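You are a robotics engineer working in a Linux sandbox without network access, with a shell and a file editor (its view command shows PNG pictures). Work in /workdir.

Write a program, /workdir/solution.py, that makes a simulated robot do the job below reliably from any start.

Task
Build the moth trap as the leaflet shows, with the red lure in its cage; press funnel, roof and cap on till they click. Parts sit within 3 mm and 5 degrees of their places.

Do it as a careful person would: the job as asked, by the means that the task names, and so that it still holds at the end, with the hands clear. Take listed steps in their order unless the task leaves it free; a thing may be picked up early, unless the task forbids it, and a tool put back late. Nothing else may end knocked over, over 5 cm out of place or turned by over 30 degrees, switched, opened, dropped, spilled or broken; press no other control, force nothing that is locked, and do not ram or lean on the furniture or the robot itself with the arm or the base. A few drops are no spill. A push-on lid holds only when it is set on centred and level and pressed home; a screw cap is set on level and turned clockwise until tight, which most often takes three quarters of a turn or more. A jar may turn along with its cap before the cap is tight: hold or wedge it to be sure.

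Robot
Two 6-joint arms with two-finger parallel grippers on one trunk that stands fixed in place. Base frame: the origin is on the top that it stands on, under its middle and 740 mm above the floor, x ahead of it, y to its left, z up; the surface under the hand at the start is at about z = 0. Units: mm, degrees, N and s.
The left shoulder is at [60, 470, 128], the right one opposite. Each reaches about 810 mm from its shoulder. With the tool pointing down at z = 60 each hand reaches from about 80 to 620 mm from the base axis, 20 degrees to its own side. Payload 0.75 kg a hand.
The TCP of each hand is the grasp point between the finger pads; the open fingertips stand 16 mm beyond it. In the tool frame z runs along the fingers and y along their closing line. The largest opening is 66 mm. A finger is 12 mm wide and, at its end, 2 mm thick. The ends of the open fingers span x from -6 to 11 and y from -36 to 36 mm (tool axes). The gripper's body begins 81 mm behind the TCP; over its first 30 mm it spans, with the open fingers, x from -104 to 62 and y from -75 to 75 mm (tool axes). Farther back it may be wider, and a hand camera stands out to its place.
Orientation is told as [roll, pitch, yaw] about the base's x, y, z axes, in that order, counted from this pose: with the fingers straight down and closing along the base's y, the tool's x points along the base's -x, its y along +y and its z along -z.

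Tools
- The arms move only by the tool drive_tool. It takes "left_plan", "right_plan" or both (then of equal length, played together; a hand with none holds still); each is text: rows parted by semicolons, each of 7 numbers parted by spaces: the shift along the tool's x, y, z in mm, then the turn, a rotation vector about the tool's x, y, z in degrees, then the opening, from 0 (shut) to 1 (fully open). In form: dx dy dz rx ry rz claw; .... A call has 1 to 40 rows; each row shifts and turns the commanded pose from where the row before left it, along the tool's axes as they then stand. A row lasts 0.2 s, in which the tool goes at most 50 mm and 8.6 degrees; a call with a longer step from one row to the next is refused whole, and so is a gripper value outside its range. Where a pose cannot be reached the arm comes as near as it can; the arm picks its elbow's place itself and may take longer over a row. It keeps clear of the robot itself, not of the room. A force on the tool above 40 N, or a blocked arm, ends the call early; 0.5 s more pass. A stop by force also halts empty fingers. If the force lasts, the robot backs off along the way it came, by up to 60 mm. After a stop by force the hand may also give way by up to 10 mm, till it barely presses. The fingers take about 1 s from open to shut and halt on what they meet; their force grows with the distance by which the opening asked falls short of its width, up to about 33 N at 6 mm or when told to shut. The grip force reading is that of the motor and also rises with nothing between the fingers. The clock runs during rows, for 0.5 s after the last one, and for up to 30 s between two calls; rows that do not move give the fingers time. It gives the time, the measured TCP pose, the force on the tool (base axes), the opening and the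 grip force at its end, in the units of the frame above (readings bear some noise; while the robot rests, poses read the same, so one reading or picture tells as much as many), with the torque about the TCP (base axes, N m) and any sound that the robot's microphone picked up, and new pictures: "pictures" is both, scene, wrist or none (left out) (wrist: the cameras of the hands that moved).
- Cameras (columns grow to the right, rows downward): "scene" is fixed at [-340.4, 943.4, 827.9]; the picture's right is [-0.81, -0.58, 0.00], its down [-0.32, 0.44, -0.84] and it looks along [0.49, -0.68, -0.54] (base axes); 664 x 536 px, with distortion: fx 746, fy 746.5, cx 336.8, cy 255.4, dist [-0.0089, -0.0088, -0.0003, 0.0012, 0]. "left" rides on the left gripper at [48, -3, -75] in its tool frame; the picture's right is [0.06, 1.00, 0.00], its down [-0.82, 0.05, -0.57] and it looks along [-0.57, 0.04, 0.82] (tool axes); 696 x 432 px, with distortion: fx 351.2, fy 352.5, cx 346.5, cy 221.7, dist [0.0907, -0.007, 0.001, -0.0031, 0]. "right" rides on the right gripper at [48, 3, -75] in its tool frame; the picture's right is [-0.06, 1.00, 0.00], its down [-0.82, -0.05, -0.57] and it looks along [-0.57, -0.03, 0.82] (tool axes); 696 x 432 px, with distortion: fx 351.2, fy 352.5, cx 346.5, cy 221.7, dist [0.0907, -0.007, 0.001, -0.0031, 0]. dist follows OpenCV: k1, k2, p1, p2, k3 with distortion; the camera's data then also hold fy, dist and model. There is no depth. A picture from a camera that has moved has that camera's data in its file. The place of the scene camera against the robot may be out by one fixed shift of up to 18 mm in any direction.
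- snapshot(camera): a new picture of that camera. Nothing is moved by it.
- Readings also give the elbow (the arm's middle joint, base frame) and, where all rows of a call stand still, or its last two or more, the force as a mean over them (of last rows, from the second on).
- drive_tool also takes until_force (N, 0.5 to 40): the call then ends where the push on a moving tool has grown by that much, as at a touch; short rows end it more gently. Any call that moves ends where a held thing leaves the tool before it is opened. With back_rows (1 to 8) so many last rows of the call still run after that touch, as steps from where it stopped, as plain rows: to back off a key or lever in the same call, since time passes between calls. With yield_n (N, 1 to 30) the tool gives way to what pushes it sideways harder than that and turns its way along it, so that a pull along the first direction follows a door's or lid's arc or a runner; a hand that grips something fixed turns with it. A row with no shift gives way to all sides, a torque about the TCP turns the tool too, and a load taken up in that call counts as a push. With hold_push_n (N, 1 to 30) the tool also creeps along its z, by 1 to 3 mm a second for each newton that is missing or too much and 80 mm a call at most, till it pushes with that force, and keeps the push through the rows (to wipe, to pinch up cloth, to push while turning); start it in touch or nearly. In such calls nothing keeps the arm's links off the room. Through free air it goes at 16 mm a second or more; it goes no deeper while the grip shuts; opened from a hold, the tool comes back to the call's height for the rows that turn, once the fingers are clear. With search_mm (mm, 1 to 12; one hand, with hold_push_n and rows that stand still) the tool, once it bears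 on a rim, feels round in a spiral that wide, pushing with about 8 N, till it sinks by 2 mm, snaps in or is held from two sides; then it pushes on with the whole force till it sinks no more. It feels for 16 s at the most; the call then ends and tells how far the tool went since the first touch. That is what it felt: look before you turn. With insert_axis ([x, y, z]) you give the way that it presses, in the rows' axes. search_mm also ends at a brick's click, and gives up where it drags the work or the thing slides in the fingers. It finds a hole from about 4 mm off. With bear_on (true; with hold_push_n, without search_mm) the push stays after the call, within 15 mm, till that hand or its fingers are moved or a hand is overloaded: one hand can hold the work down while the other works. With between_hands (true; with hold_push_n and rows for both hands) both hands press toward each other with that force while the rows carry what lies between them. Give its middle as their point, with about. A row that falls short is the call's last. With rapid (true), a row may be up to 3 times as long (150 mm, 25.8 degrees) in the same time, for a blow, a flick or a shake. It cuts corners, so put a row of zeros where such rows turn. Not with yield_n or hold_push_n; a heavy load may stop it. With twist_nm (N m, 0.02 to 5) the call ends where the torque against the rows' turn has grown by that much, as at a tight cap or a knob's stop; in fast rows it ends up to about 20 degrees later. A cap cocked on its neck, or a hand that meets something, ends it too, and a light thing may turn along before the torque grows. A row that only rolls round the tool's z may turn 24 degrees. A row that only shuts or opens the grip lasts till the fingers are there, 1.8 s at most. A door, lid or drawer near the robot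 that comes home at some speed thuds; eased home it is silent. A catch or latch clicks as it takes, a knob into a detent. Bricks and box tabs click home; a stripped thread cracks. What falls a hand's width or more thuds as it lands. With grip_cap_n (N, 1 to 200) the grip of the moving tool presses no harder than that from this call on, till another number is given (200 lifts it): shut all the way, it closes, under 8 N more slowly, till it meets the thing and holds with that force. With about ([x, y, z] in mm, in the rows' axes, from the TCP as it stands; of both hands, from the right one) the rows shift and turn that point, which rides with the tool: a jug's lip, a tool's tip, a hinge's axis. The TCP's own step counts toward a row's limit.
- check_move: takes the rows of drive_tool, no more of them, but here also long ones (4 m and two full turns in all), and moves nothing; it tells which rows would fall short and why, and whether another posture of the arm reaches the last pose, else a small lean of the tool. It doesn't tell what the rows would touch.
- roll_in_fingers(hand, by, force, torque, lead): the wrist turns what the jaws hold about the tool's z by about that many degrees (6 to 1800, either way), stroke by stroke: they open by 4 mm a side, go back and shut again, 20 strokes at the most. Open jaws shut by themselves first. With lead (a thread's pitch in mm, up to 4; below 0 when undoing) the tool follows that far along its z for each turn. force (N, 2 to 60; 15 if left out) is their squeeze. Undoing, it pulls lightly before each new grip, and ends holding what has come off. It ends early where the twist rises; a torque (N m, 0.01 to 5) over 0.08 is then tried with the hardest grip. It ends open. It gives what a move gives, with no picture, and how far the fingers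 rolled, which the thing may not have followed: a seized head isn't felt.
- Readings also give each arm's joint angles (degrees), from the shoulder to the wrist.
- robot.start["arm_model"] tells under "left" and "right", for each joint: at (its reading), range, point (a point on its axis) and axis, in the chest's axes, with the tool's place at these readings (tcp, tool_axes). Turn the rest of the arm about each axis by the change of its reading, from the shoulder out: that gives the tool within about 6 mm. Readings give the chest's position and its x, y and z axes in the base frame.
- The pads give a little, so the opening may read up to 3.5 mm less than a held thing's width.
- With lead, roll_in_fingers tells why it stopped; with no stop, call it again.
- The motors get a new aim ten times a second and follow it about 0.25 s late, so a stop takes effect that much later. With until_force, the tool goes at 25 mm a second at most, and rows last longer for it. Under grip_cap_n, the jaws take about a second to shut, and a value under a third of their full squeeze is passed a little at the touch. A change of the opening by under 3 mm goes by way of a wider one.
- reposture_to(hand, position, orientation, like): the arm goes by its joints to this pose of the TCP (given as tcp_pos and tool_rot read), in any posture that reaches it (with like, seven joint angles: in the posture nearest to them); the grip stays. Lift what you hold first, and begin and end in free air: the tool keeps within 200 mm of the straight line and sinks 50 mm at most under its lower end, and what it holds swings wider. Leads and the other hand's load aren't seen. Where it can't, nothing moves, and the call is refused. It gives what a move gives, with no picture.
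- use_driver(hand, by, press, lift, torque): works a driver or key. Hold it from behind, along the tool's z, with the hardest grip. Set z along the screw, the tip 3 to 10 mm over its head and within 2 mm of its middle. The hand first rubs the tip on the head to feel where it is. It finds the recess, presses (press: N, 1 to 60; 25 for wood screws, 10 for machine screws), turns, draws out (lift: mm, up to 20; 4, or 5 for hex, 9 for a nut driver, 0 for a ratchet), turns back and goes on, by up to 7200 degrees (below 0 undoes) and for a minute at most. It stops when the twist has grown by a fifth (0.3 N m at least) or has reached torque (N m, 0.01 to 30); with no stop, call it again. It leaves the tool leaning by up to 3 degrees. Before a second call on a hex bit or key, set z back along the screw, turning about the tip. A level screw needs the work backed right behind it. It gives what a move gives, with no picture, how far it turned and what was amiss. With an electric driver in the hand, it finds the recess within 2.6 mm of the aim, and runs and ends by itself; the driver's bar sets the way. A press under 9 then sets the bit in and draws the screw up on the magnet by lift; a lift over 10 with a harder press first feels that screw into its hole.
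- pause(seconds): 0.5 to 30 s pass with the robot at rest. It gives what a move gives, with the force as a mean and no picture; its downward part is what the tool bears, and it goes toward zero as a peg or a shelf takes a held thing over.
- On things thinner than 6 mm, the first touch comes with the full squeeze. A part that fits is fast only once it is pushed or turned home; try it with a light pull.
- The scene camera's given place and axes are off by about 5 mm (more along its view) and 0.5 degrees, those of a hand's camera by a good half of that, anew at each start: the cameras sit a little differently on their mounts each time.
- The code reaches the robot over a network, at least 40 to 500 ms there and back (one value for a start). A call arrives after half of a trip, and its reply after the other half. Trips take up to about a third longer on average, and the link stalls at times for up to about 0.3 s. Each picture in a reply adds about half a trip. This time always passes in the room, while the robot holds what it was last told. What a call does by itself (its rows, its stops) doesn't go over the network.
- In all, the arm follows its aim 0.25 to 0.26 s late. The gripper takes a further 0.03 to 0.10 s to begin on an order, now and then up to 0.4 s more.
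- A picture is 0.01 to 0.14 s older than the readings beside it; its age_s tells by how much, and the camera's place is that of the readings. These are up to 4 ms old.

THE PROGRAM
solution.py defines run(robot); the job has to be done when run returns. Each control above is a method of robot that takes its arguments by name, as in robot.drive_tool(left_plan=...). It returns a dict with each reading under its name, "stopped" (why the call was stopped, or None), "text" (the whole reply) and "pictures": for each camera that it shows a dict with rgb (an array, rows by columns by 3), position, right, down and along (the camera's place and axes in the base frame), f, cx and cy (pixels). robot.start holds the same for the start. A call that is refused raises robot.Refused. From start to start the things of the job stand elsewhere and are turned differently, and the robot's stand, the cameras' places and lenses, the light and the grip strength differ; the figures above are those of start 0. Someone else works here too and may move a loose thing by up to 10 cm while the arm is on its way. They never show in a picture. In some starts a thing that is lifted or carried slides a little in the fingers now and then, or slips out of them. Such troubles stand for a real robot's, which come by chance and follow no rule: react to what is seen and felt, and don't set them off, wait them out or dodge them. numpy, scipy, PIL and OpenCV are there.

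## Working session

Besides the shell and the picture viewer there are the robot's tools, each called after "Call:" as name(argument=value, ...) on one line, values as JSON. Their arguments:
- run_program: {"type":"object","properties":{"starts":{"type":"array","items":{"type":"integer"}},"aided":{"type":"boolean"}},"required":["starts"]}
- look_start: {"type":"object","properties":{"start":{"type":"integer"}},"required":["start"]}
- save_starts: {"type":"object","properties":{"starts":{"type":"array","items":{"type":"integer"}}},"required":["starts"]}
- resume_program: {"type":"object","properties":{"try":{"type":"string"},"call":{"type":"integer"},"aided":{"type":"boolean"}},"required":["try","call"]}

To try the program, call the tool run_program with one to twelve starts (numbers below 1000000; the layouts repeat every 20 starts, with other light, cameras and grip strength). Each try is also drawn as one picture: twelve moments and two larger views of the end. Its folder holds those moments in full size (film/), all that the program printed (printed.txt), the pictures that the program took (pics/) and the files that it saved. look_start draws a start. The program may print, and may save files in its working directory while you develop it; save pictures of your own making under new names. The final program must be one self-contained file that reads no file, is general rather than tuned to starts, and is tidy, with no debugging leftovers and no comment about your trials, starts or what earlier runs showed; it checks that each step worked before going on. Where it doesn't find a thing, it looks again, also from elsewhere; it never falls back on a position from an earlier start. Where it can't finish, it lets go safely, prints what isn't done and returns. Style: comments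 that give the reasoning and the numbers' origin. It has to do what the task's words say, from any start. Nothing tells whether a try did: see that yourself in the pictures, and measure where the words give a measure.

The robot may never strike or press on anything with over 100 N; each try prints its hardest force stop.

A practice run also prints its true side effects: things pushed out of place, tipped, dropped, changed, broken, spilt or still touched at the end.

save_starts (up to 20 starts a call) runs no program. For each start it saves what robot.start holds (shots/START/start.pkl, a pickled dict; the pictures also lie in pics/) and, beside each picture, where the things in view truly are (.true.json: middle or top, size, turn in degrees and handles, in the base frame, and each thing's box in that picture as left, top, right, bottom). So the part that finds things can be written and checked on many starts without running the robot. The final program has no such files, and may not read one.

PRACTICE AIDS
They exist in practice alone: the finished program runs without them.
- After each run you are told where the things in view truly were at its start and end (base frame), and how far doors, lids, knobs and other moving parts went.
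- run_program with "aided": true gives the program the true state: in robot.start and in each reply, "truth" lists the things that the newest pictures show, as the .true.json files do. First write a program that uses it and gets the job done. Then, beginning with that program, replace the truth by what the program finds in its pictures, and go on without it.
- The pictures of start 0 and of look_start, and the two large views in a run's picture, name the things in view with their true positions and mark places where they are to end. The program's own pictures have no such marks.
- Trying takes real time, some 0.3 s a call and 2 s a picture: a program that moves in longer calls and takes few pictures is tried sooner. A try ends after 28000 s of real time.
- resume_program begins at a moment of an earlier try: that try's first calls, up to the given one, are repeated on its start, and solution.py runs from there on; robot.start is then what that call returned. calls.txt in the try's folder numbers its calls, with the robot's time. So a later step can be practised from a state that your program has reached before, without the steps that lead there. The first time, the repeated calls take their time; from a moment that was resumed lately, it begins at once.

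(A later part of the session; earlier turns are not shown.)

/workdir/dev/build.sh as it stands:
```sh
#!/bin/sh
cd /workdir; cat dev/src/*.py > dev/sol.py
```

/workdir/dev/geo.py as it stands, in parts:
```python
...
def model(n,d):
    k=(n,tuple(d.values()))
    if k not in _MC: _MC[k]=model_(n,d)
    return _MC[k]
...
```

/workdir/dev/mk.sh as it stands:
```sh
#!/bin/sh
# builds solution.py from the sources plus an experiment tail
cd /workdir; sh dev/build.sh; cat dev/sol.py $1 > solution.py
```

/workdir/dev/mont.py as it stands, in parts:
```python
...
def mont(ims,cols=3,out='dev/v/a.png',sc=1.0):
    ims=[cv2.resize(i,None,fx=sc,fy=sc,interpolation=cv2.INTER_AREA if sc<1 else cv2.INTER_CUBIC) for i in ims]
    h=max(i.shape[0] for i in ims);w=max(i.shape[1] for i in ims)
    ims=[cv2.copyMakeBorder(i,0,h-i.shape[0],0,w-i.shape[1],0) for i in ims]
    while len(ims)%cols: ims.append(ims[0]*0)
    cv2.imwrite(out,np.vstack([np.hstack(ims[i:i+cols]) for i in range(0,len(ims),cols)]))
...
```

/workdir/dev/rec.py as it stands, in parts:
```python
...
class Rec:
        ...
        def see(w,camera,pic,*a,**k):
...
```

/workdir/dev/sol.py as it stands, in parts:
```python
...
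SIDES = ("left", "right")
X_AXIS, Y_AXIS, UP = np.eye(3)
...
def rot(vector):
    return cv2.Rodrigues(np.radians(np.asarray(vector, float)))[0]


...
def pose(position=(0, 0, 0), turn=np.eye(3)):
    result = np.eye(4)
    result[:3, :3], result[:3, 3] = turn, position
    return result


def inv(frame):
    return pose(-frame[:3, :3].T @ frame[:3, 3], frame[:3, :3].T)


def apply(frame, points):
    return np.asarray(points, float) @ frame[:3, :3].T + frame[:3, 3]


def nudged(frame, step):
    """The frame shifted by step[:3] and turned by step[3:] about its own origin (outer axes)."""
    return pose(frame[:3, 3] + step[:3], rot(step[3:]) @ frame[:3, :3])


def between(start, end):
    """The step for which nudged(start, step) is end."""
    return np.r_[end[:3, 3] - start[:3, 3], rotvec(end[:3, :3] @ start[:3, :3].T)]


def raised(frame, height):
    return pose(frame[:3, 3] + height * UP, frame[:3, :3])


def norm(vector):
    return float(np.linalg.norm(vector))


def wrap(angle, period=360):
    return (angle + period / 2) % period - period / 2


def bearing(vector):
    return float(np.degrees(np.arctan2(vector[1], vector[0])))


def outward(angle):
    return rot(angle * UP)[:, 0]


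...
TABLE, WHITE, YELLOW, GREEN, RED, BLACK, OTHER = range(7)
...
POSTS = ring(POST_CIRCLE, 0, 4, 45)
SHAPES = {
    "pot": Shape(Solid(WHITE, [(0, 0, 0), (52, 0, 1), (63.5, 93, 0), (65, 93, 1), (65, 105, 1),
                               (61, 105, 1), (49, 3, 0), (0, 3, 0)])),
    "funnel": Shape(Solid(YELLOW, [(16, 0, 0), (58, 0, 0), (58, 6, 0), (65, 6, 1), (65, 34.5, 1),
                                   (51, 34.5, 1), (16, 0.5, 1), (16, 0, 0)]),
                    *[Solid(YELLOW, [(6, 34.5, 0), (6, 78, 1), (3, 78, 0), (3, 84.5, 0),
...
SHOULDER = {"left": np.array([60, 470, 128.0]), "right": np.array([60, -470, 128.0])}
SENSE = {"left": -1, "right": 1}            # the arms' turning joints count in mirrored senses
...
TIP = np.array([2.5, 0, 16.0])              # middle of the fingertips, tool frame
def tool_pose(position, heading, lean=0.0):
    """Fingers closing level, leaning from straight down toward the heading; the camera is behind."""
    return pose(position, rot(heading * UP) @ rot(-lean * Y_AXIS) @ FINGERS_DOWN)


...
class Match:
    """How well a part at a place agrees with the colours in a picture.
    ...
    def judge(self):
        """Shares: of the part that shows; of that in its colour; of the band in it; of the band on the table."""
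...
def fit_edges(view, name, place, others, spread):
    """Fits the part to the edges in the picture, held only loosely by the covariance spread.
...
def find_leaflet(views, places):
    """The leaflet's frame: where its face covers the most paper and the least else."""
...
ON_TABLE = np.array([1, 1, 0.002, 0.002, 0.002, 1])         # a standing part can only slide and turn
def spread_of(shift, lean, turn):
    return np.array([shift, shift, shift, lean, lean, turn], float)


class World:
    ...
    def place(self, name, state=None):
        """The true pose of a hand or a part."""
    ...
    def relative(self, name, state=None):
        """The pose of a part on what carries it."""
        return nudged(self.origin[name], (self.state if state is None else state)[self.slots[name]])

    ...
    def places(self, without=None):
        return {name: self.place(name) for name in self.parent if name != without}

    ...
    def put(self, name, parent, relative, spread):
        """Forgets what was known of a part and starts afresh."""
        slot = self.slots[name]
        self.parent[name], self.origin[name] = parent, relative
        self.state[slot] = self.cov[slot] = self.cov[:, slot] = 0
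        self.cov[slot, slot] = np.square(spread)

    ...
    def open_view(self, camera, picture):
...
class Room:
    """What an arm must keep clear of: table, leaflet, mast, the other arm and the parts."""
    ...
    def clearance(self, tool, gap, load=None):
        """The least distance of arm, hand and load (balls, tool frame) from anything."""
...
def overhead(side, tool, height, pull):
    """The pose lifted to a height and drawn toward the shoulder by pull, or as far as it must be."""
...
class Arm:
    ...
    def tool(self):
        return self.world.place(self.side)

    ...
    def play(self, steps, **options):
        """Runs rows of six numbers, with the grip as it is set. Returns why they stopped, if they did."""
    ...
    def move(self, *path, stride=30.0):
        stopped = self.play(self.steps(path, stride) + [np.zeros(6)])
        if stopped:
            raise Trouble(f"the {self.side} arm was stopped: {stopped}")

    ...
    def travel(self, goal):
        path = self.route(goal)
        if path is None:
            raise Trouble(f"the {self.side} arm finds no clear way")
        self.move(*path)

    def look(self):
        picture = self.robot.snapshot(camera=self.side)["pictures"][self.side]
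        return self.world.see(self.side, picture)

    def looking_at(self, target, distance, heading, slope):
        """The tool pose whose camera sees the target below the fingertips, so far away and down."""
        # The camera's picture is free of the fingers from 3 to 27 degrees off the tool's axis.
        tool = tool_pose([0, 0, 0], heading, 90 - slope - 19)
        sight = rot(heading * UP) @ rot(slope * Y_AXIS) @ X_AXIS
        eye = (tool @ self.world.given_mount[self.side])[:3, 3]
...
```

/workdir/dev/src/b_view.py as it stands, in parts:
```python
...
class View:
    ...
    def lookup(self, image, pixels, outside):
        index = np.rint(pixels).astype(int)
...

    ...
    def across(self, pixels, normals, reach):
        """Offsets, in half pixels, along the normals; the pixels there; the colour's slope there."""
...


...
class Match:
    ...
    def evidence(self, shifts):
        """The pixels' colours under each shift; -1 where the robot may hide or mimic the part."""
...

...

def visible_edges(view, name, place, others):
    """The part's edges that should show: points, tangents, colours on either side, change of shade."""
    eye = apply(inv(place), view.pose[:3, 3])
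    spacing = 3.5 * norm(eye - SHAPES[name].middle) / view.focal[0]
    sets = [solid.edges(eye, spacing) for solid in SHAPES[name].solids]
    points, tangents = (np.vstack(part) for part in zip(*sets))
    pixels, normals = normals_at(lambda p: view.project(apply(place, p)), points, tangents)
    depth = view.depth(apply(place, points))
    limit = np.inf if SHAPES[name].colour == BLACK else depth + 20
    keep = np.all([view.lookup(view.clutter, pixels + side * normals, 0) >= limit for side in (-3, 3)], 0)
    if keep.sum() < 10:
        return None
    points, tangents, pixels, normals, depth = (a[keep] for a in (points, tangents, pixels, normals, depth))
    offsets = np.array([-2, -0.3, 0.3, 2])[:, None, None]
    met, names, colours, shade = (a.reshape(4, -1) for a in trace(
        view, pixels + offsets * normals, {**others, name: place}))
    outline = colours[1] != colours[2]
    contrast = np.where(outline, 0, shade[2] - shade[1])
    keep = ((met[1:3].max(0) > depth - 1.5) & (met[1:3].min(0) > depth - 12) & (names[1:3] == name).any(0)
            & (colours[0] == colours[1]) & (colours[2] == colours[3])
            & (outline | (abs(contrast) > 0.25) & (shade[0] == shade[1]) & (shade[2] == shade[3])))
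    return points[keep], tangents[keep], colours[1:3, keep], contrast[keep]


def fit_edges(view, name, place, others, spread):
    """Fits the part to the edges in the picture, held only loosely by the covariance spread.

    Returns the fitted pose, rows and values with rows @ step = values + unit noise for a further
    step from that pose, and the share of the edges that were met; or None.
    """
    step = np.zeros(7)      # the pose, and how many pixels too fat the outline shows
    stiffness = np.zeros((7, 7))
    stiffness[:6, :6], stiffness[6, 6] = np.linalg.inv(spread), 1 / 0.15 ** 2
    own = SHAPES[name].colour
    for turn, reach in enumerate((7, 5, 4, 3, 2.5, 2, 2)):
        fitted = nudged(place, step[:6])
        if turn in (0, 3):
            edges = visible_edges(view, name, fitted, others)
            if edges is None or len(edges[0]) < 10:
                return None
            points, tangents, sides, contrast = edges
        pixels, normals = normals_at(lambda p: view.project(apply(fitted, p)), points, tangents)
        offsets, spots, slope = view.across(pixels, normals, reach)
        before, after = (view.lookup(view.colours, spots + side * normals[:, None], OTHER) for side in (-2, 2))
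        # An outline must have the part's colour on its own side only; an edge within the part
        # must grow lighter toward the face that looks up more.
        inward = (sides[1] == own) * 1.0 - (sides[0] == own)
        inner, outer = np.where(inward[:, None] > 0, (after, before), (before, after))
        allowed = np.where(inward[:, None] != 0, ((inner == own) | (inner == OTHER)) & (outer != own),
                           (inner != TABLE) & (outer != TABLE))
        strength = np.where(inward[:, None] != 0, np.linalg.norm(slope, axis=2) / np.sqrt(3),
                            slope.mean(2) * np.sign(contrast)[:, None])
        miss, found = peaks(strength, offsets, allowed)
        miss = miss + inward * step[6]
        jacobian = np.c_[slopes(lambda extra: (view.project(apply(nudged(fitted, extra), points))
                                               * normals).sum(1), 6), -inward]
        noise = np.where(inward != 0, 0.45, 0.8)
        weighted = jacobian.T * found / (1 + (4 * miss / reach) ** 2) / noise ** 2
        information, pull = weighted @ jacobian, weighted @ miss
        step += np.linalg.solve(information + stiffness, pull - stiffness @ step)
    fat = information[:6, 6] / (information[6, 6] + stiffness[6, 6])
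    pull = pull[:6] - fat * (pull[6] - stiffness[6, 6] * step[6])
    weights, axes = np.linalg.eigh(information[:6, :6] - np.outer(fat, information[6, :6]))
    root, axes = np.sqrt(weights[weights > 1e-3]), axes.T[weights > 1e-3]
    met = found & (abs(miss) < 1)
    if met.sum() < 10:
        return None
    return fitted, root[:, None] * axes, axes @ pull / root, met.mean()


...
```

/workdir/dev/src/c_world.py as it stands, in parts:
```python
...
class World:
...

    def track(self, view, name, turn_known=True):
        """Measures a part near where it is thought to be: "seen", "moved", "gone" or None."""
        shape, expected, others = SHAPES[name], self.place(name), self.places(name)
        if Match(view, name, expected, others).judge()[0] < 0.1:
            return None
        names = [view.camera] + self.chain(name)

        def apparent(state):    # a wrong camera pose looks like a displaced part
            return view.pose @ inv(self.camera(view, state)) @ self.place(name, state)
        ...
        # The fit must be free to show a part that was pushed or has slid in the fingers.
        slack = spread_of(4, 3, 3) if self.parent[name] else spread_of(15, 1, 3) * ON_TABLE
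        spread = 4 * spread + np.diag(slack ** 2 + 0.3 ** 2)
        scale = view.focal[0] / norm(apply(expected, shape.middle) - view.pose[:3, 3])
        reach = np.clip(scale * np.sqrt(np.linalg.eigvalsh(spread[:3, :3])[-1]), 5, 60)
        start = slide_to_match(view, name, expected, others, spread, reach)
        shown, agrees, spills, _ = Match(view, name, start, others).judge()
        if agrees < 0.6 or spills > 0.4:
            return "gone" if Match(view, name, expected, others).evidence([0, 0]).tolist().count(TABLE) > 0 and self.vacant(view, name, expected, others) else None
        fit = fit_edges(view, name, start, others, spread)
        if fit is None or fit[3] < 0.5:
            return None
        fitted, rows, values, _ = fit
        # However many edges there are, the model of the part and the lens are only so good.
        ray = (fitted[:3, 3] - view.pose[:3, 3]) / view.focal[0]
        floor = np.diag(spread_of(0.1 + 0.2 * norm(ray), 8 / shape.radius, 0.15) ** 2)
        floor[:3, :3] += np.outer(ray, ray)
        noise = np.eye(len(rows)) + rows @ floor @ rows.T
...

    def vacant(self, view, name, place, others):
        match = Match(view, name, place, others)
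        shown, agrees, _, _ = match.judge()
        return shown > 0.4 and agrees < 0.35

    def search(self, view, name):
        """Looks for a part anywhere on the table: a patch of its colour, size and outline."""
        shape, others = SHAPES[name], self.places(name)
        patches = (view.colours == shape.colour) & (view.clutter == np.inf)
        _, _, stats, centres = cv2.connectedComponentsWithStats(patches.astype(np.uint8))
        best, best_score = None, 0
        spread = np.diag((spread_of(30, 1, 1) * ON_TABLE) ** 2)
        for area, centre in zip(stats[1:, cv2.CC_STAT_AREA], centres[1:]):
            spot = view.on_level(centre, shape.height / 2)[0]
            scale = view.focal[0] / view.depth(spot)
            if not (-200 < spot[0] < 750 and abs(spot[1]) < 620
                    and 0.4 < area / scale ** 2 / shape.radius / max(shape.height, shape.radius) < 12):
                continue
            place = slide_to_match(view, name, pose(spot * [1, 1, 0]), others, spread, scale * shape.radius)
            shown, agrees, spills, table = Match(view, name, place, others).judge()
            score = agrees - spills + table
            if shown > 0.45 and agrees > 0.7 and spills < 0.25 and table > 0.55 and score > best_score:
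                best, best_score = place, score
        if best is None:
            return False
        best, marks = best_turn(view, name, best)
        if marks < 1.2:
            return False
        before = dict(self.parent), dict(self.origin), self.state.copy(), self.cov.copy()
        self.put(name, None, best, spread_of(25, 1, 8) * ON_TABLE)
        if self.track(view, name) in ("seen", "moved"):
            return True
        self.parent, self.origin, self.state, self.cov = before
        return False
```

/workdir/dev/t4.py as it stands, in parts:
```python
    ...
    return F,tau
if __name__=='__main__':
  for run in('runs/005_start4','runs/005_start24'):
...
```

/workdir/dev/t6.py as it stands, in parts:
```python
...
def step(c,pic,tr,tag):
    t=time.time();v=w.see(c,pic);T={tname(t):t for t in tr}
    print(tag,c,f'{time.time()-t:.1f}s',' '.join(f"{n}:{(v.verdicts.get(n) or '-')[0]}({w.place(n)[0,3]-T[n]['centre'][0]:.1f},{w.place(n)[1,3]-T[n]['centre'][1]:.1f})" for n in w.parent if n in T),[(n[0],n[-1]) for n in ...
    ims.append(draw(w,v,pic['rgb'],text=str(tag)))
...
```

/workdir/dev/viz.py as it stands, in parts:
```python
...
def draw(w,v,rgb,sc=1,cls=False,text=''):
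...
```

```bash
cd /workdir && cat > dev/x2.py <<'EOF'

import sys; sys.path.insert(0,'/workdir/dev')
from rec import Rec
GR={'pot':(63,91,4),'funnel':(57,52,12),'roof':(0,22,38),'cage':(0,45,22.6),'lure':(0,12,12.6),'cap':(0,10,41.4)}
SEAT={'funnel':('pot',99),'roof':('funnel',78),'cage':('roof',0),'lure':('cage',45),'cap':('roof',32)}
def radial(s,p): return bearing(p-SHOULDER[s])
def grasps(s,name,place,leans=(20,)):
    r,z,wd=GR[name];out=[]
    for lean in leans:
        for dh in range(-60,61,10):
            h=radial(s,place[:3,3])+dh
            if name=='pot': pts=[place[:3,3]+r*outward(h+k)+z*UP for k in(90,-90)]
            elif name=='funnel': pts=list(apply(place,POSTS+z*UP))
            else: pts=[place[:3,3]+z*UP]
            for p in pts:
                T=tool_pose([0,0,0],h,lean);T[:3,3]=p-T[:3,:3]@TIP
                c=abs(dh)/30+abs(lean-20)/10
                if name=='funnel': c+=abs(wrap(bearing(p-place[:3,3])-h-90,180))/10
                out.append((c,T))
    return [T for c,T in sorted(out,key=lambda x:x[0])]
def settle(a,f,tol=.7,n=6):
    for i in range(n):
        e=between(a.tool,f())
        if norm(e[:2])<tol and abs(e[2])<1.5 and norm(e[3:])<.6: break
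        a.move(f())
    print('  settled',i,between(a.tool,f()))
def grip(a,c,**k):
    a.claw=c;a.play([np.zeros(6)]*3,**k);print('  gap',a.gap,a.reply[a.side+'_finger_force'])
def say(a,tag=''):
    r=a.reply;print('  ',tag,'z',round(a.tool[2,3],1),r[a.side+'_ft_force'],r['stopped'],{k:v for k,v in r.items() if not k.startswith(('left','right','chest')) and k not in('text','pictures','truth','time_s','stopped')})
def pick(a,name):
    w=a.world;room=Room(w,a.side)
    T=next(T for T in grasps(a.side,name,w.place(name),(20,30,10)) if room.clearance(T,66)>4 and room.clearance(raised(T,60),66)>10)
    rel=inv(w.place(name))@T;g=lambda:w.place(name)@rel
    a.travel(raised(T,70));a.look();a.move(raised(g(),30));a.look();a.look()
    settle(a,lambda:raised(g(),20),1);a.move(raised(g(),3));settle(a,g,1);a.look()
    grip(a,0)
    w.put(name,a.side,inv(a.tool)@w.place(name),spread_of(1.5,2,2))
    print('rel',between(inv(rel),w.relative(name)))
    a.move(raised(a.tool,25),stride=10);a.look();print('rel',between(inv(rel),w.relative(name)),a.gap)
    return rel
def watch(o,target,dist=260,slope=25,dh=0):
    w=o.world;room=Room(w,o.side)
    for d in(dist,dist+30,dist+60):
      for e in(0,15,-15,30,-30):
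        T=o.looking_at(target,d,radial(o.side,target)+dh+e,slope)
        if room.clearance(T,66)>25: o.travel(T);return o.look()
    print('no view')
def park(o): o.travel(tool_pose([190,330*-SENSE[o.side],340],55*SENSE[o.side],20))
def survey(robot):
    w=World(robot.start)
    V=[w.see(c,robot.start['pictures'][c]) for c in('scene','left','right')]
    A={s:Arm(robot,w,s) for s in SIDES}
    for s,sg in(('right',-1),('left',1)):
        a=A[s];a.move(overhead(s,a.tool,340,60))
    for s,sg in(('right',-1),('left',1)):
        a=A[s]
        for p,h,l in(((300,200,340),-50,15),((170,200,340),-110,0),((230,330,340),0,10),((200,330,340),-55,20)):
            a.travel(tool_pose(np.array(p)*[1,sg,1],h*sg,l));V.append(a.look())
    w.leaflet=find_leaflet(V,w.places());print(w.leaflet[:2,3],bearing(w.leaflet[:3,0]))
    return w,A['left'],A['right']
def show(a,o,name):
    w=a.world;sg=-SENSE[a.side];back=a.tool
    a.travel(tool_pose([250,60*sg,330],-70*sg,30));a.move(tool_pose([250,60*sg,330],-70*sg,75))
    c=w.place(name)[:3,3]
    for d,sl,dh in((200,15,15),(160,5,45)):
        o.move(o.looking_at(c,d,radial(o.side,c)+dh*sg,sl));o.look()
    o.move(tool_pose([190,330*-SENSE[o.side],340],55*SENSE[o.side],20))
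    a.move(tool_pose([250,60*sg,330],-70*sg,30));a.travel(back);a.look()
def lower(a,name,goal):
    w=a.world
    f=lambda h:(lambda:raised(goal,h)@inv(w.relative(name)))
    a.travel(f(25)());settle(a,f(10),1);a.move(f(0)(),stride=5);say(a);a.move(f(-1)());say(a)
    p=w.place(name);grip(a,1);w.put(name,None,pose(p[:3,3]*[1,1,0],rot(bearing(p[:3,0])*UP)),spread_of(3,1,3)*ON_TABLE)
    a.move(raised(a.tool,60));a.look()
def run(robot):
    robot=Rec(robot,globals())
    w,L,R=survey(robot)
    for a,o,name in((L,R,'funnel'),(R,L,'roof'),(R,L,'cap')):
        print(name);home=w.place(name);pick(a,name);show(a,o,name);lower(a,name,home);park(a)
    print('pot');pick(L,'pot');watch(R,w.place('pot')[:3,3]+60*UP,300,40);park(R)
    lower(L,'pot',pose([230,-10,0],rot(bearing(w.place('pot')[:3,0])*UP)));park(L)
EOF
sh dev/mk.sh dev/x2.py
cat > dev/show.py <<'EOF'
# usage: show.py run "[indices]" cols scale [mode]   mode: o overlay (default), r raw, c classes
from viz import *
import sys,glob
def load(run,i):
    d=pickle.load(open(f'{run}/w/{i:03d}.pkl','rb'));w=World.__new__(World);w.__dict__.update(pickle.loads(d['before']))
    pic=dict(d['pic']);pic['rgb']=cv2.imdecode(pic['rgb'],1)
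    return w,d,pic
def rundir(r): return r if '/' in r else sorted(glob.glob(f'runs/{r}*'))[-1]
if __name__=='__main__':
    run=rundir(sys.argv[1]);ims=[];mode=sys.argv[5] if len(sys.argv)>5 else 'o'
    for i in eval(sys.argv[2]):
        w,d,pic=load(run,i)
        if 'r' in mode:
            im=pic['rgb'][:,:,::-1];im=(im if d['camera']=='scene' else im[::-1,::-1]).copy();cv2.putText(im,str(i),(5,22),0,.7,(0,0,255),2);ims.append(im)
        if 'o' in mode or 'c' in mode:
            v=w.see(d['camera'],pic,*d['args'][0],**d['args'][1]);print(i,v.verdicts,str(getattr(v,'notes','')).replace('np.float64',''))
            if 'o' in mode: ims.append(draw(w,v,pic['rgb'],text=str(i)))
            if 'c' in mode: ims.append(draw(w,v,pic['rgb'],cls=True,text=str(i)))
    mont(ims,int(sys.argv[3]),sc=float(sys.argv[4]))
EOF
```

```text
(no output)
```

Call:
run_program(starts=[0], aided=true)

```text
start 0: the program ran to its end; ended at 274 s after 152 calls; force stops 0; side effects: none; picture: runs/008_start0/film.png
truly, at the start (base frame, mm): trap pot middle [210.0, 71.0, 53.0], turned -122.0 degrees; lure cage middle [157.0, 288.0, 27.0], turned 98.0 degrees; moth lure middle [345.0, 164.0, 11.0], turned 8.0 degrees; trap funnel middle [290.0, 325.0, 44.0], turned 136.0 degrees; trap roof middle [273.0, -186.0, 20.0], turned 178.0 degrees; trap cap middle [348.0, 66.0, 13.0], turned -53.0 degrees; trap leaflet middle [559.0, 237.0, 133.0], turned -89.0 degrees
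truly, at the end (base frame, mm): trap pot middle [226.0, -11.0, 53.0], turned -121.0 degrees; moth lure middle [345.0, 164.0, 11.0], turned 8.0 degrees; trap funnel middle [294.0, 383.0, 44.0], turned 139.0 degrees; trap roof middle [277.0, -194.0, 20.0], turned 173.0 degrees; trap cap middle [349.0, 69.0, 13.0], turned -61.0 degrees

roof
  #20 c53 right roof:s[6.1,-3.3,0.,] cap:s[8.8,-2.8,-0.,]
  #21 c55 right roof:s[6.3,-3.2,0.,] cap:s[8.9,-2.8,-0.,] lure:s[9.8,-2.3,-0.3]
  #22 c56 right roof:s[6.4,-3.1,0.,] cap:s[9.,-2.7,-0.,] lure:s[9.8,-2.3,-0.3]
  settled 1 [ 0.4 -0.4 -0.6 -0.   0.2 -0. ]
  settled 2 [-0.4 -0.7 -0.  -0.2 -0.  -0.1]
  #23 c61 right cap:s[9.1,-2.8,-0.,] lure:s[9.9,-2.3,-0.3]
  gap 40.1 32.8
rel [ 0.9 -0.8 -0.4  0.1  0.1  0.2]
  #24 c64 right
rel [ 0.9 -0.8 -0.4  0.1  0.1  0.2] 40.1
  #25 c68 left roof:s[8.,-4.,,3.2]
  #26 c70 left roof:s[8.8,-5.1,3.6]
  #27 c74 right
  settled 2 [ 0.2 -0.2 -0.6 -0.2  0.2 -0.2]
    z 38.6 [-1.8, -1.4, 8.6] None {}
    z 38.2 [-2.5, -3.5, 17.0] None {}
  gap 65.1 0.0
  #28 c82 right roof:s[6.,0.2,0.,] cap:s[8.8,0.4,-0.,]
cap
  #29 c85 right funnel:m[12.1,0.9,-0.5] cap:s[8.6,-0.9,-0.,] lure:s[9.4,-0.3,-0.3]
  #30 c87 right funnel:s[12.1,0.6,-0.5] cap:m[8.4,-0.8,-0.,] lure:s[9.4,-0.2,-0.3]
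  #31 c88 right funnel:s[12.,,0.3,-0.5] cap:s[8.4,-0.9,-0.,] lure:s[9.4,-0.1,-0.3]
  settled 5 [ 0.7  0.5  2.1  0.2 -0.4  0.1]
  settled 3 [ 0.2 -0.2  0.2  0.2 -0.1  0.2]
  #32 c99 right funnel:s[12.,,0.5,-0.5] lure:s[9.4,-0.,-0.3]
  gap 40.5 33.0
rel [ 1.1  1.6  0.3 -0.2 -0.1  0. ]
  #33 c102 right funnel:s[12.,,0.4,-0.5] cap:s[8.7,-2.3,-1.2] lure:s[9.4,0.,-0.3]
rel [-0.3  0.7 -0.2  1.1 -1.1  2.3] 40.5
  #34 c106 left
  #35 c108 left
  #36 c112 right funnel:s[12.,,0.3,-0.5] cap:s[8.7,-2.4,0.5] lure:s[9.4,0.,-0.3]
  settled 5 [-0.7 -0.5 -2.8 -0.3  0.1  0.2]
    z 33.2 [1.5, 1.3, 1.7] None {}
    z 26.6 [-2.9, -4.7, 5.3] None {}
  gap 66.2 0.0
  #37 c124 right funnel:s[12.1,0.1,-0.5] cap:s[8.5,-1.9,0.,] lure:s[9.4,-0.1,-0.3]
pot
  #38 c127 left pot:s[8.1,0.4,-0.5] roof:s[6.,-1.4,0.,] cap:s[8.3,-1.4,-0.,]
  #39 c129 left pot:s[8.1,0.3,-0.5] roof:s[6.,-1.5,0.,] cap:s[8.3,-1.3,-0.,]
  #40 c130 left pot:s[8.1,0.3,-0.5] roof:s[6.,-1.5,0.,] cap:s[8.3,-1.2,-0.,]
  settled 1 [0.1 0.8 0.3 0.2 0.  0.3]
  settled 1 [ 0.4 -0.3  0.1 -0.1 -0.2 -0.4]
  #41 c134 left pot:s[8.1,0.2,-0.5] roof:s[6.1,-1.5,-0.,] cap:s[8.3,-1.1,-0.,]
  gap 4.1 32.8
rel [-0.7  0.4 -0.5  0.2 -0.3  1.3]
  #42 c137 left cap:s[8.3,-1.1,-0.,]
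rel [-0.7  0.4 -0.5  0.2 -0.3  1.3] 4.1
  #43 c139 right funnel:s[11.8,0.2,-0.5] cap:s[8.4,-1.1,-0.,] cage:s[10.1,0.9,-0.5] lure:s[9.2,-0.1,-0.3]
  settled 5 [-0.5  0.5  0.9 -0.1 -0.   0.3]
    z 113.1 [0.5, -1.0, 3.0] None {}
    z 106.3 [0.8, 0.1, 4.7] None {}
  gap 65.9 0.1
  #44 c151 left pot:s[7.2,-0.,-0.5] roof:s[6.2,-1.6,-0.,] cap:s[8.2,-1.2,-0.,]
```

```bash
cd /workdir && sed -n 12,36p runs/008_start0/printed.txt | cut -c1-170; python3 dev/show.py 008 "[14,15,16,17,18,19,25,26,27,34,35,43]" 3 .85 r
```

```text
[472.8 222.7] 2.6666666666666665
funnel
  #11 c20 left lure:s[9.6,-2.7,-0.3]
  #12 c22 left lure:s[9.6,-2.9,-0.3]
  #13 c23 left lure:s[9.6,-2.9,-0.3]
  settled 1 [-0.4  0.8 -0.5 -0.2  0.  -0.1]
  settled 1 [-0.3 -0.7 -0.2 -0.1  0.  -0.1]
  #14 c27 left
  gap 0.0 25.8
rel [-0.2 -1.1 -0.1  0.1  0.   0.1]
  #15 c30 left lure:s[9.6,-2.9,-0.3]
rel [-0.2 -1.1 -0.1  0.1  0.   0.1] 0.0
  #16 c34 right funnel:g[14.2,-329.,,269.,]
  #17 c36 right funnel:g[14.3,-328.7,268.9]
  #18 c40 left lure:s[9.6,-2.8,-0.3]
  settled 4 [-0.1 -0.1  1.  -0.2 -0.2 -0. ]
    z 71.4 [0.2, 0.0, 1.8] None {}
    z 66.2 [0.4, -0.3, 1.4] None {}
  gap 65.6 0.0
  #19 c50 left lure:s[9.6,-2.8,-0.3]
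roof
  #20 c53 right roof:s[6.1,-3.3,0.,] cap:s[8.8,-2.8,-0.,]
  #21 c55 right roof:s[6.3,-3.2,0.,] cap:s[8.9,-2.8,-0.,] lure:s[9.8,-2.3,-0.3]
  #22 c56 right roof:s[6.4,-3.1,0.,] cap:s[9.,-2.7,-0.,] lure:s[9.8,-2.3,-0.3]
  settled 1 [ 0.4 -0.4 -0.6 -0.   0.2 -0. ]
```

View /workdir/dev/v/a.png

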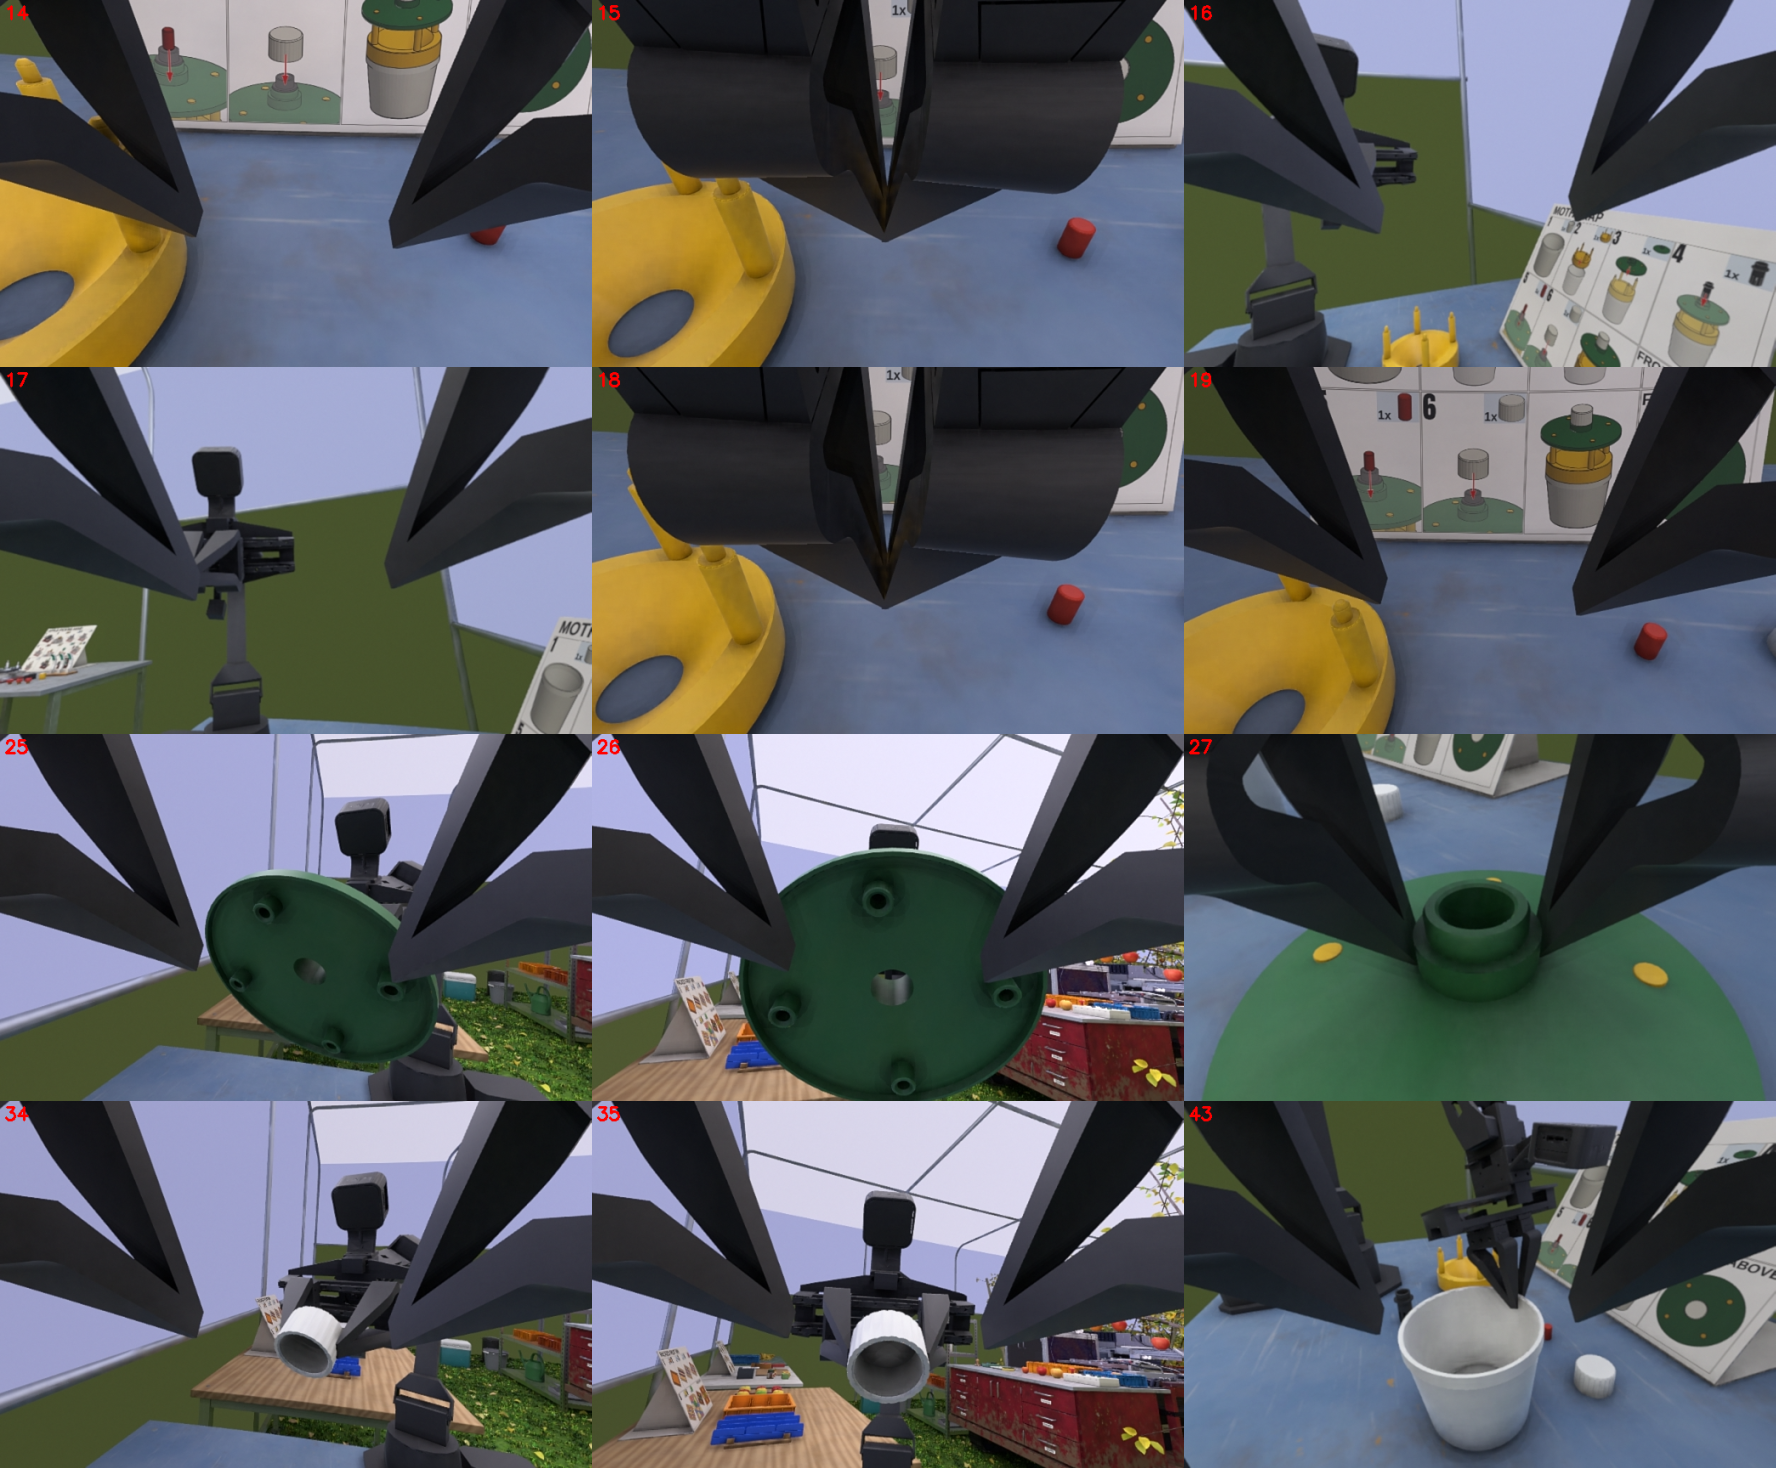

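```bash
cd /workdir && cat > dev/t12.py <<'EOF'
from show import *
run=rundir(sys.argv[1]);ims=[]
for i,n in eval(sys.argv[2]):
    w,d,pic=load(run,i);v=w.open_view(d['camera'],pic);v.verdicts={}
    p=w.place(n);o=w.places(n);m=Match(v,n,p,o)
    f=fit_edges(v,n,p,o,np.diag(spread_of(4,3,3)**2))
    print(i,n,np.array(m.judge()),None if f is None else (between(p,f[0]),round(f[3],2)),w.tone[d['camera']])
    ims+=[draw(w,v,pic['rgb'],text=str(i)),draw(w,v,pic['rgb'],cls=True)]
mont(ims,4,sc=float(sys.argv[3]))
EOF
python3 dev/t12.py 008 "[(23,'roof'),(27,'roof'),(32,'cap'),(41,'pot'),(42,'pot'),(43,'pot'),(11,'funnel'),(13,'funnel')]" .66
```

```text
23 roof [0.71 0.99 0.   1.  ] (array([-0.23, -0.2 ,  0.39,  0.13, -0.08,  0.55]), np.float64(0.39)) [ 0.34 -0.03  4.88]
27 roof [0.69 0.97 0.01 0.99] (array([-0.27,  0.03, -0.35, -0.35,  0.63, -1.72]), np.float64(0.26)) [ 0.36 -0.03  4.86]
32 cap [1.   0.9  0.02 0.98] (array([-0.44,  0.67,  0.07,  1.06,  0.52, -3.94]), np.float64(0.58)) [ 0.33 -0.03  4.79]
41 pot [0.47 0.97 0.   0.92] (array([-0.39,  0.21,  0.6 , -0.01,  0.07, -2.1 ]), np.float64(0.49)) [ 0.37 -0.05  4.89]
42 pot [0.44 0.99 0.   1.  ] (array([ 4.98,  4.79, -2.64,  1.98, -3.2 , -0.12]), np.float64(0.4)) [ 0.38 -0.05  4.78]
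43 pot [0.98 0.91 0.02 0.88] (array([ 7.56,  3.2 , -4.9 ,  2.01, -4.5 ,  2.35]), np.float64(0.79)) [ 0.39 -0.02  4.8 ]
11 funnel [0.72 0.59 0.24 0.63] None [ 0.38 -0.05  4.77]
13 funnel [0.6  0.46 0.17 0.45] None [ 0.36 -0.05  4.77]
```

View /workdir/dev/v/a.png

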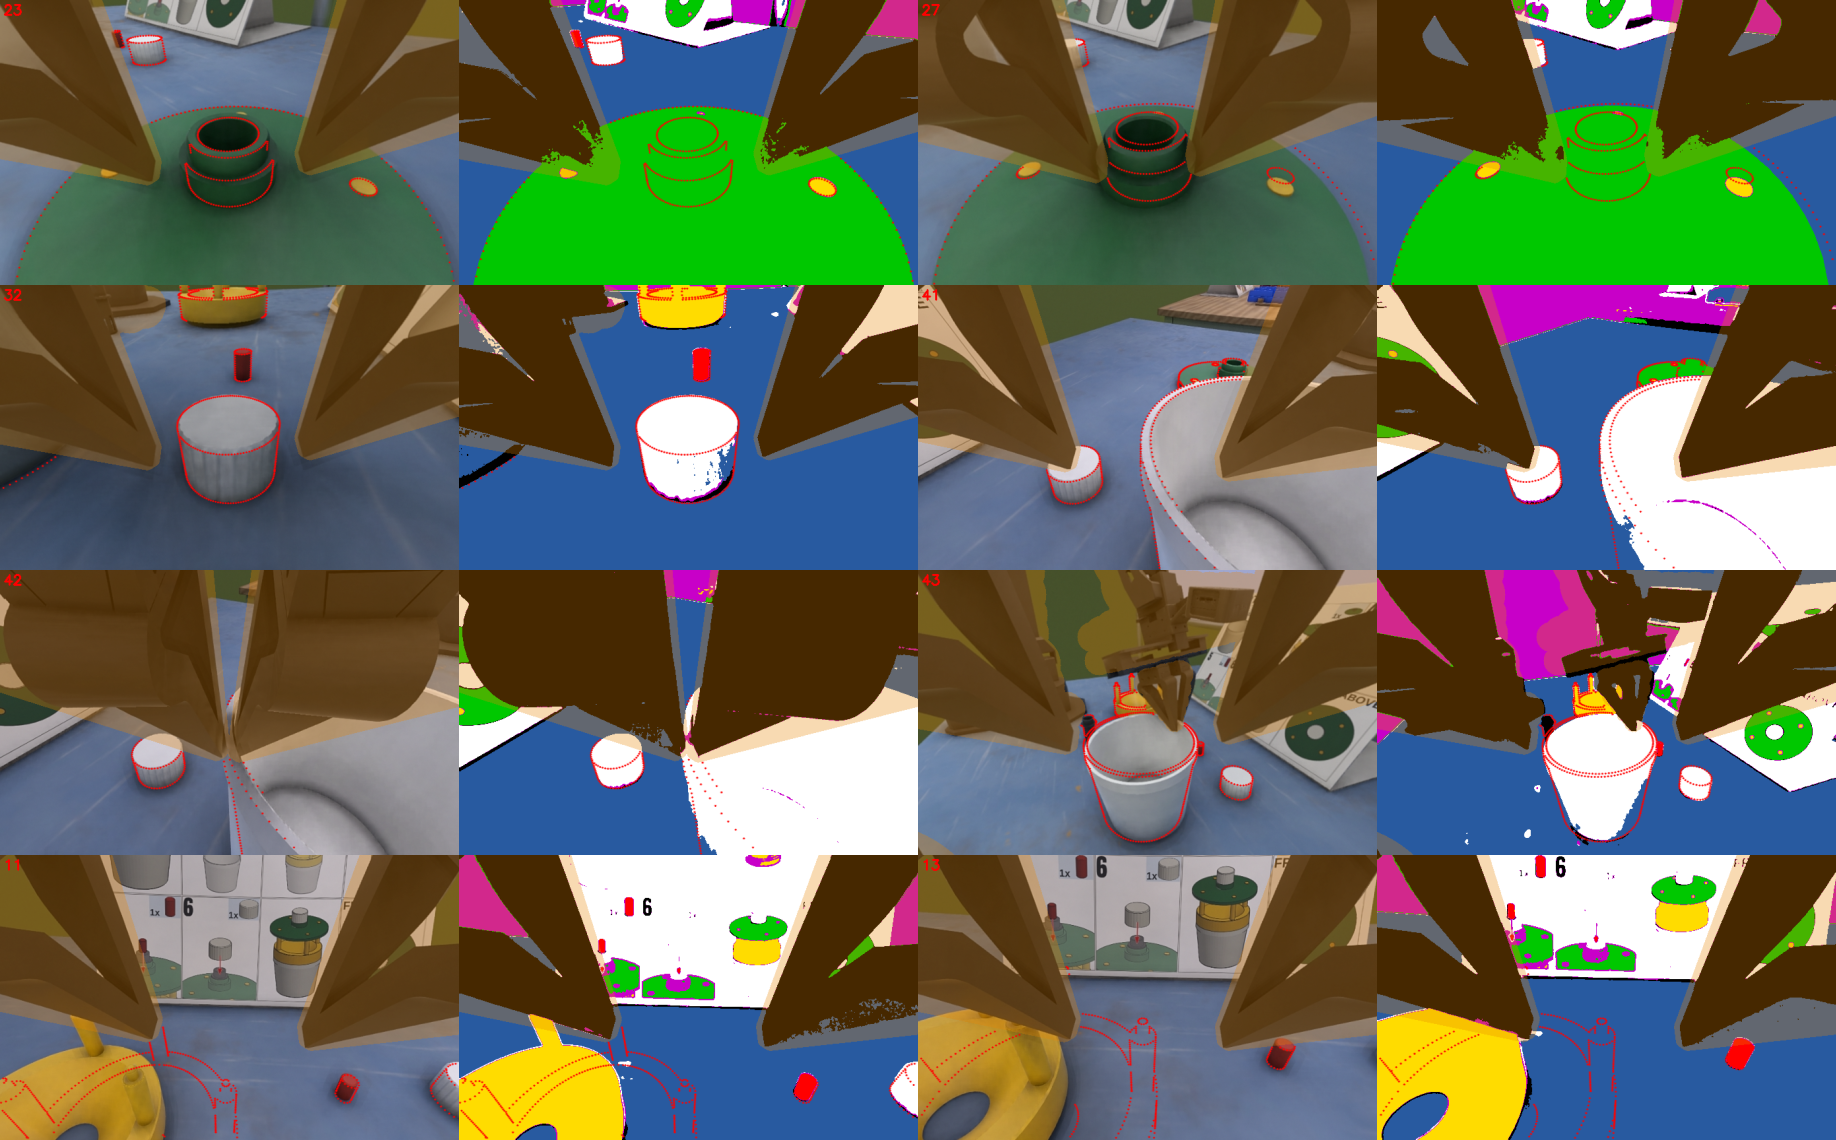

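```bash
cd /workdir && python3 - <<'EOF'
p='dev/src/b_view.py';s=open(p).read()
s=s.replace('''def visible_edges(view, name, place, others):
    """The part's edges that should show: points, tangents, colours on either side, change of shade."""
    eye = apply(inv(place), view.pose[:3, 3])
    spacing = 3.5 * norm(eye - SHAPES[name].middle) / view.focal[0]
''','''def grain_of(view, name, place):
    """The unit for measuring edges, in pixels: one, or 0.6 mm where the part is so near that the
    pixels are finer than its model."""
    return float(np.clip(0.6 * view.focal[0] / norm(apply(place, SHAPES[name].middle) - view.pose[:3, 3]), 1, 2.5))


def visible_edges(view, name, place, others):
    """The part's edges that should show: points, tangents, colours on either side, change of shade."""
    eye, grain = apply(inv(place), view.pose[:3, 3]), grain_of(view, name, place)
    spacing = 3.5 * grain * norm(eye - SHAPES[name].middle) / view.focal[0]
''')
s=s.replace('''    offsets = np.array([-2, -0.3, 0.3, 2])[:, None, None]''','''    offsets = grain * np.array([-2, -0.3, 0.3, 2])[:, None, None]''')
s=s.replace('''    own = SHAPES[name].colour
    for turn, reach in enumerate((7, 5, 4, 3, 2.5, 2, 2)):
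        fitted = nudged(place, step[:6])
        if turn in (0, 3):''','''    own, grain = SHAPES[name].colour, grain_of(view, name, place)
    for turn, reach in enumerate((9, 7, 5, 4, 3, 2.5, 2, 2)):
        fitted = nudged(place, step[:6])
        if turn in (0, 4):''')
s=s.replace('''        offsets, spots, slope = view.across(pixels, normals, reach)
        before, after = (view.lookup(view.colours, spots + side * normals[:, None], OTHER) for side in (-2, 2))''','''        offsets, spots, slope = view.across(pixels, grain * normals, reach)
        before, after = (view.lookup(view.colours, spots + side * grain * normals[:, None], OTHER)
                         for side in (-2, 2))''')
s=s.replace('''                                               * normals).sum(1), 6), -inward]''','''                                               * normals).sum(1) / grain, 6), -inward]''')
s=s.replace('''    return fitted, root[:, None] * axes, axes @ pull / root, met.mean()''','''    return fitted, root[:, None] * axes, axes @ pull / root, np.average(met, weights=noise ** -2)''')
open(p,'w').write(s)
p='dev/src/c_world.py';s=open(p).read()
s=s.replace("def track(self, view, name, turn_known=True):","def track(self, view, name):")
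s=s.replace('''            return "gone" if Match(view, name, expected, others).evidence([0, 0]).tolist().count(TABLE) > 0 and self.vacant(view, name, expected, others) else None
''','''            shown, agrees, _, _ = Match(view, name, expected, others).judge()
            return "gone" if shown > 0.4 and agrees < 0.35 else None
''')
a=s.index("    def vacant(");b=s.index("    def search(")
s=s[:a]+s[b:]
open(p,'w').write(s)
EOF
sh dev/build.sh; python3 dev/t12.py 008 "[(23,'roof'),(24,'roof'),(27,'roof'),(32,'cap'),(41,'pot'),(42,'pot'),(43,'pot'),(33,'cap')]" .66; python3 dev/show.py 008 "[26,35]" 2 2.2 r
```

```text
23 roof [0.71 0.99 0.   1.  ] (array([-0.32, -0.3 ,  0.27,  0.19, -0.12,  0.97]), np.float64(0.81)) [ 0.34 -0.03  4.88]
24 roof [0.69 0.98 0.02 0.98] (array([-0.69,  0.85,  0.33,  0.31, -0.28,  0.32]), np.float64(0.82)) [ 0.36 -0.03  4.88]
27 roof [0.69 0.97 0.01 0.99] (array([-1.36,  0.43, -1.95,  0.85, -0.05, -3.14]), np.float64(0.82)) [ 0.36 -0.03  4.86]
32 cap [1.   0.9  0.02 0.98] (array([-0.72,  1.23, -0.21,  0.94,  0.17, -0.  ]), np.float64(0.72)) [ 0.33 -0.03  4.79]
41 pot [0.47 0.97 0.   0.92] (array([ 1.97, -4.51, -2.15, -1.11, -0.34, -1.05]), np.float64(0.61)) [ 0.37 -0.05  4.89]
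42 pot [0.44 0.99 0.   1.  ] (array([ 5.37,  3.51, -3.43,  1.73, -3.11, -0.13]), np.float64(0.39)) [ 0.38 -0.05  4.78]
43 pot [0.98 0.91 0.02 0.88] (array([ 7.61,  3.17, -4.9 ,  2.08, -4.47,  1.12]), np.float64(0.76)) [ 0.39 -0.02  4.8 ]
33 cap [0.92 0.9  0.07 0.93] (array([ 0.85,  1.25,  1.03,  0.9 , -0.06, -0.13]), np.float64(0.82)) [ 0.34 -0.03  4.77]
```

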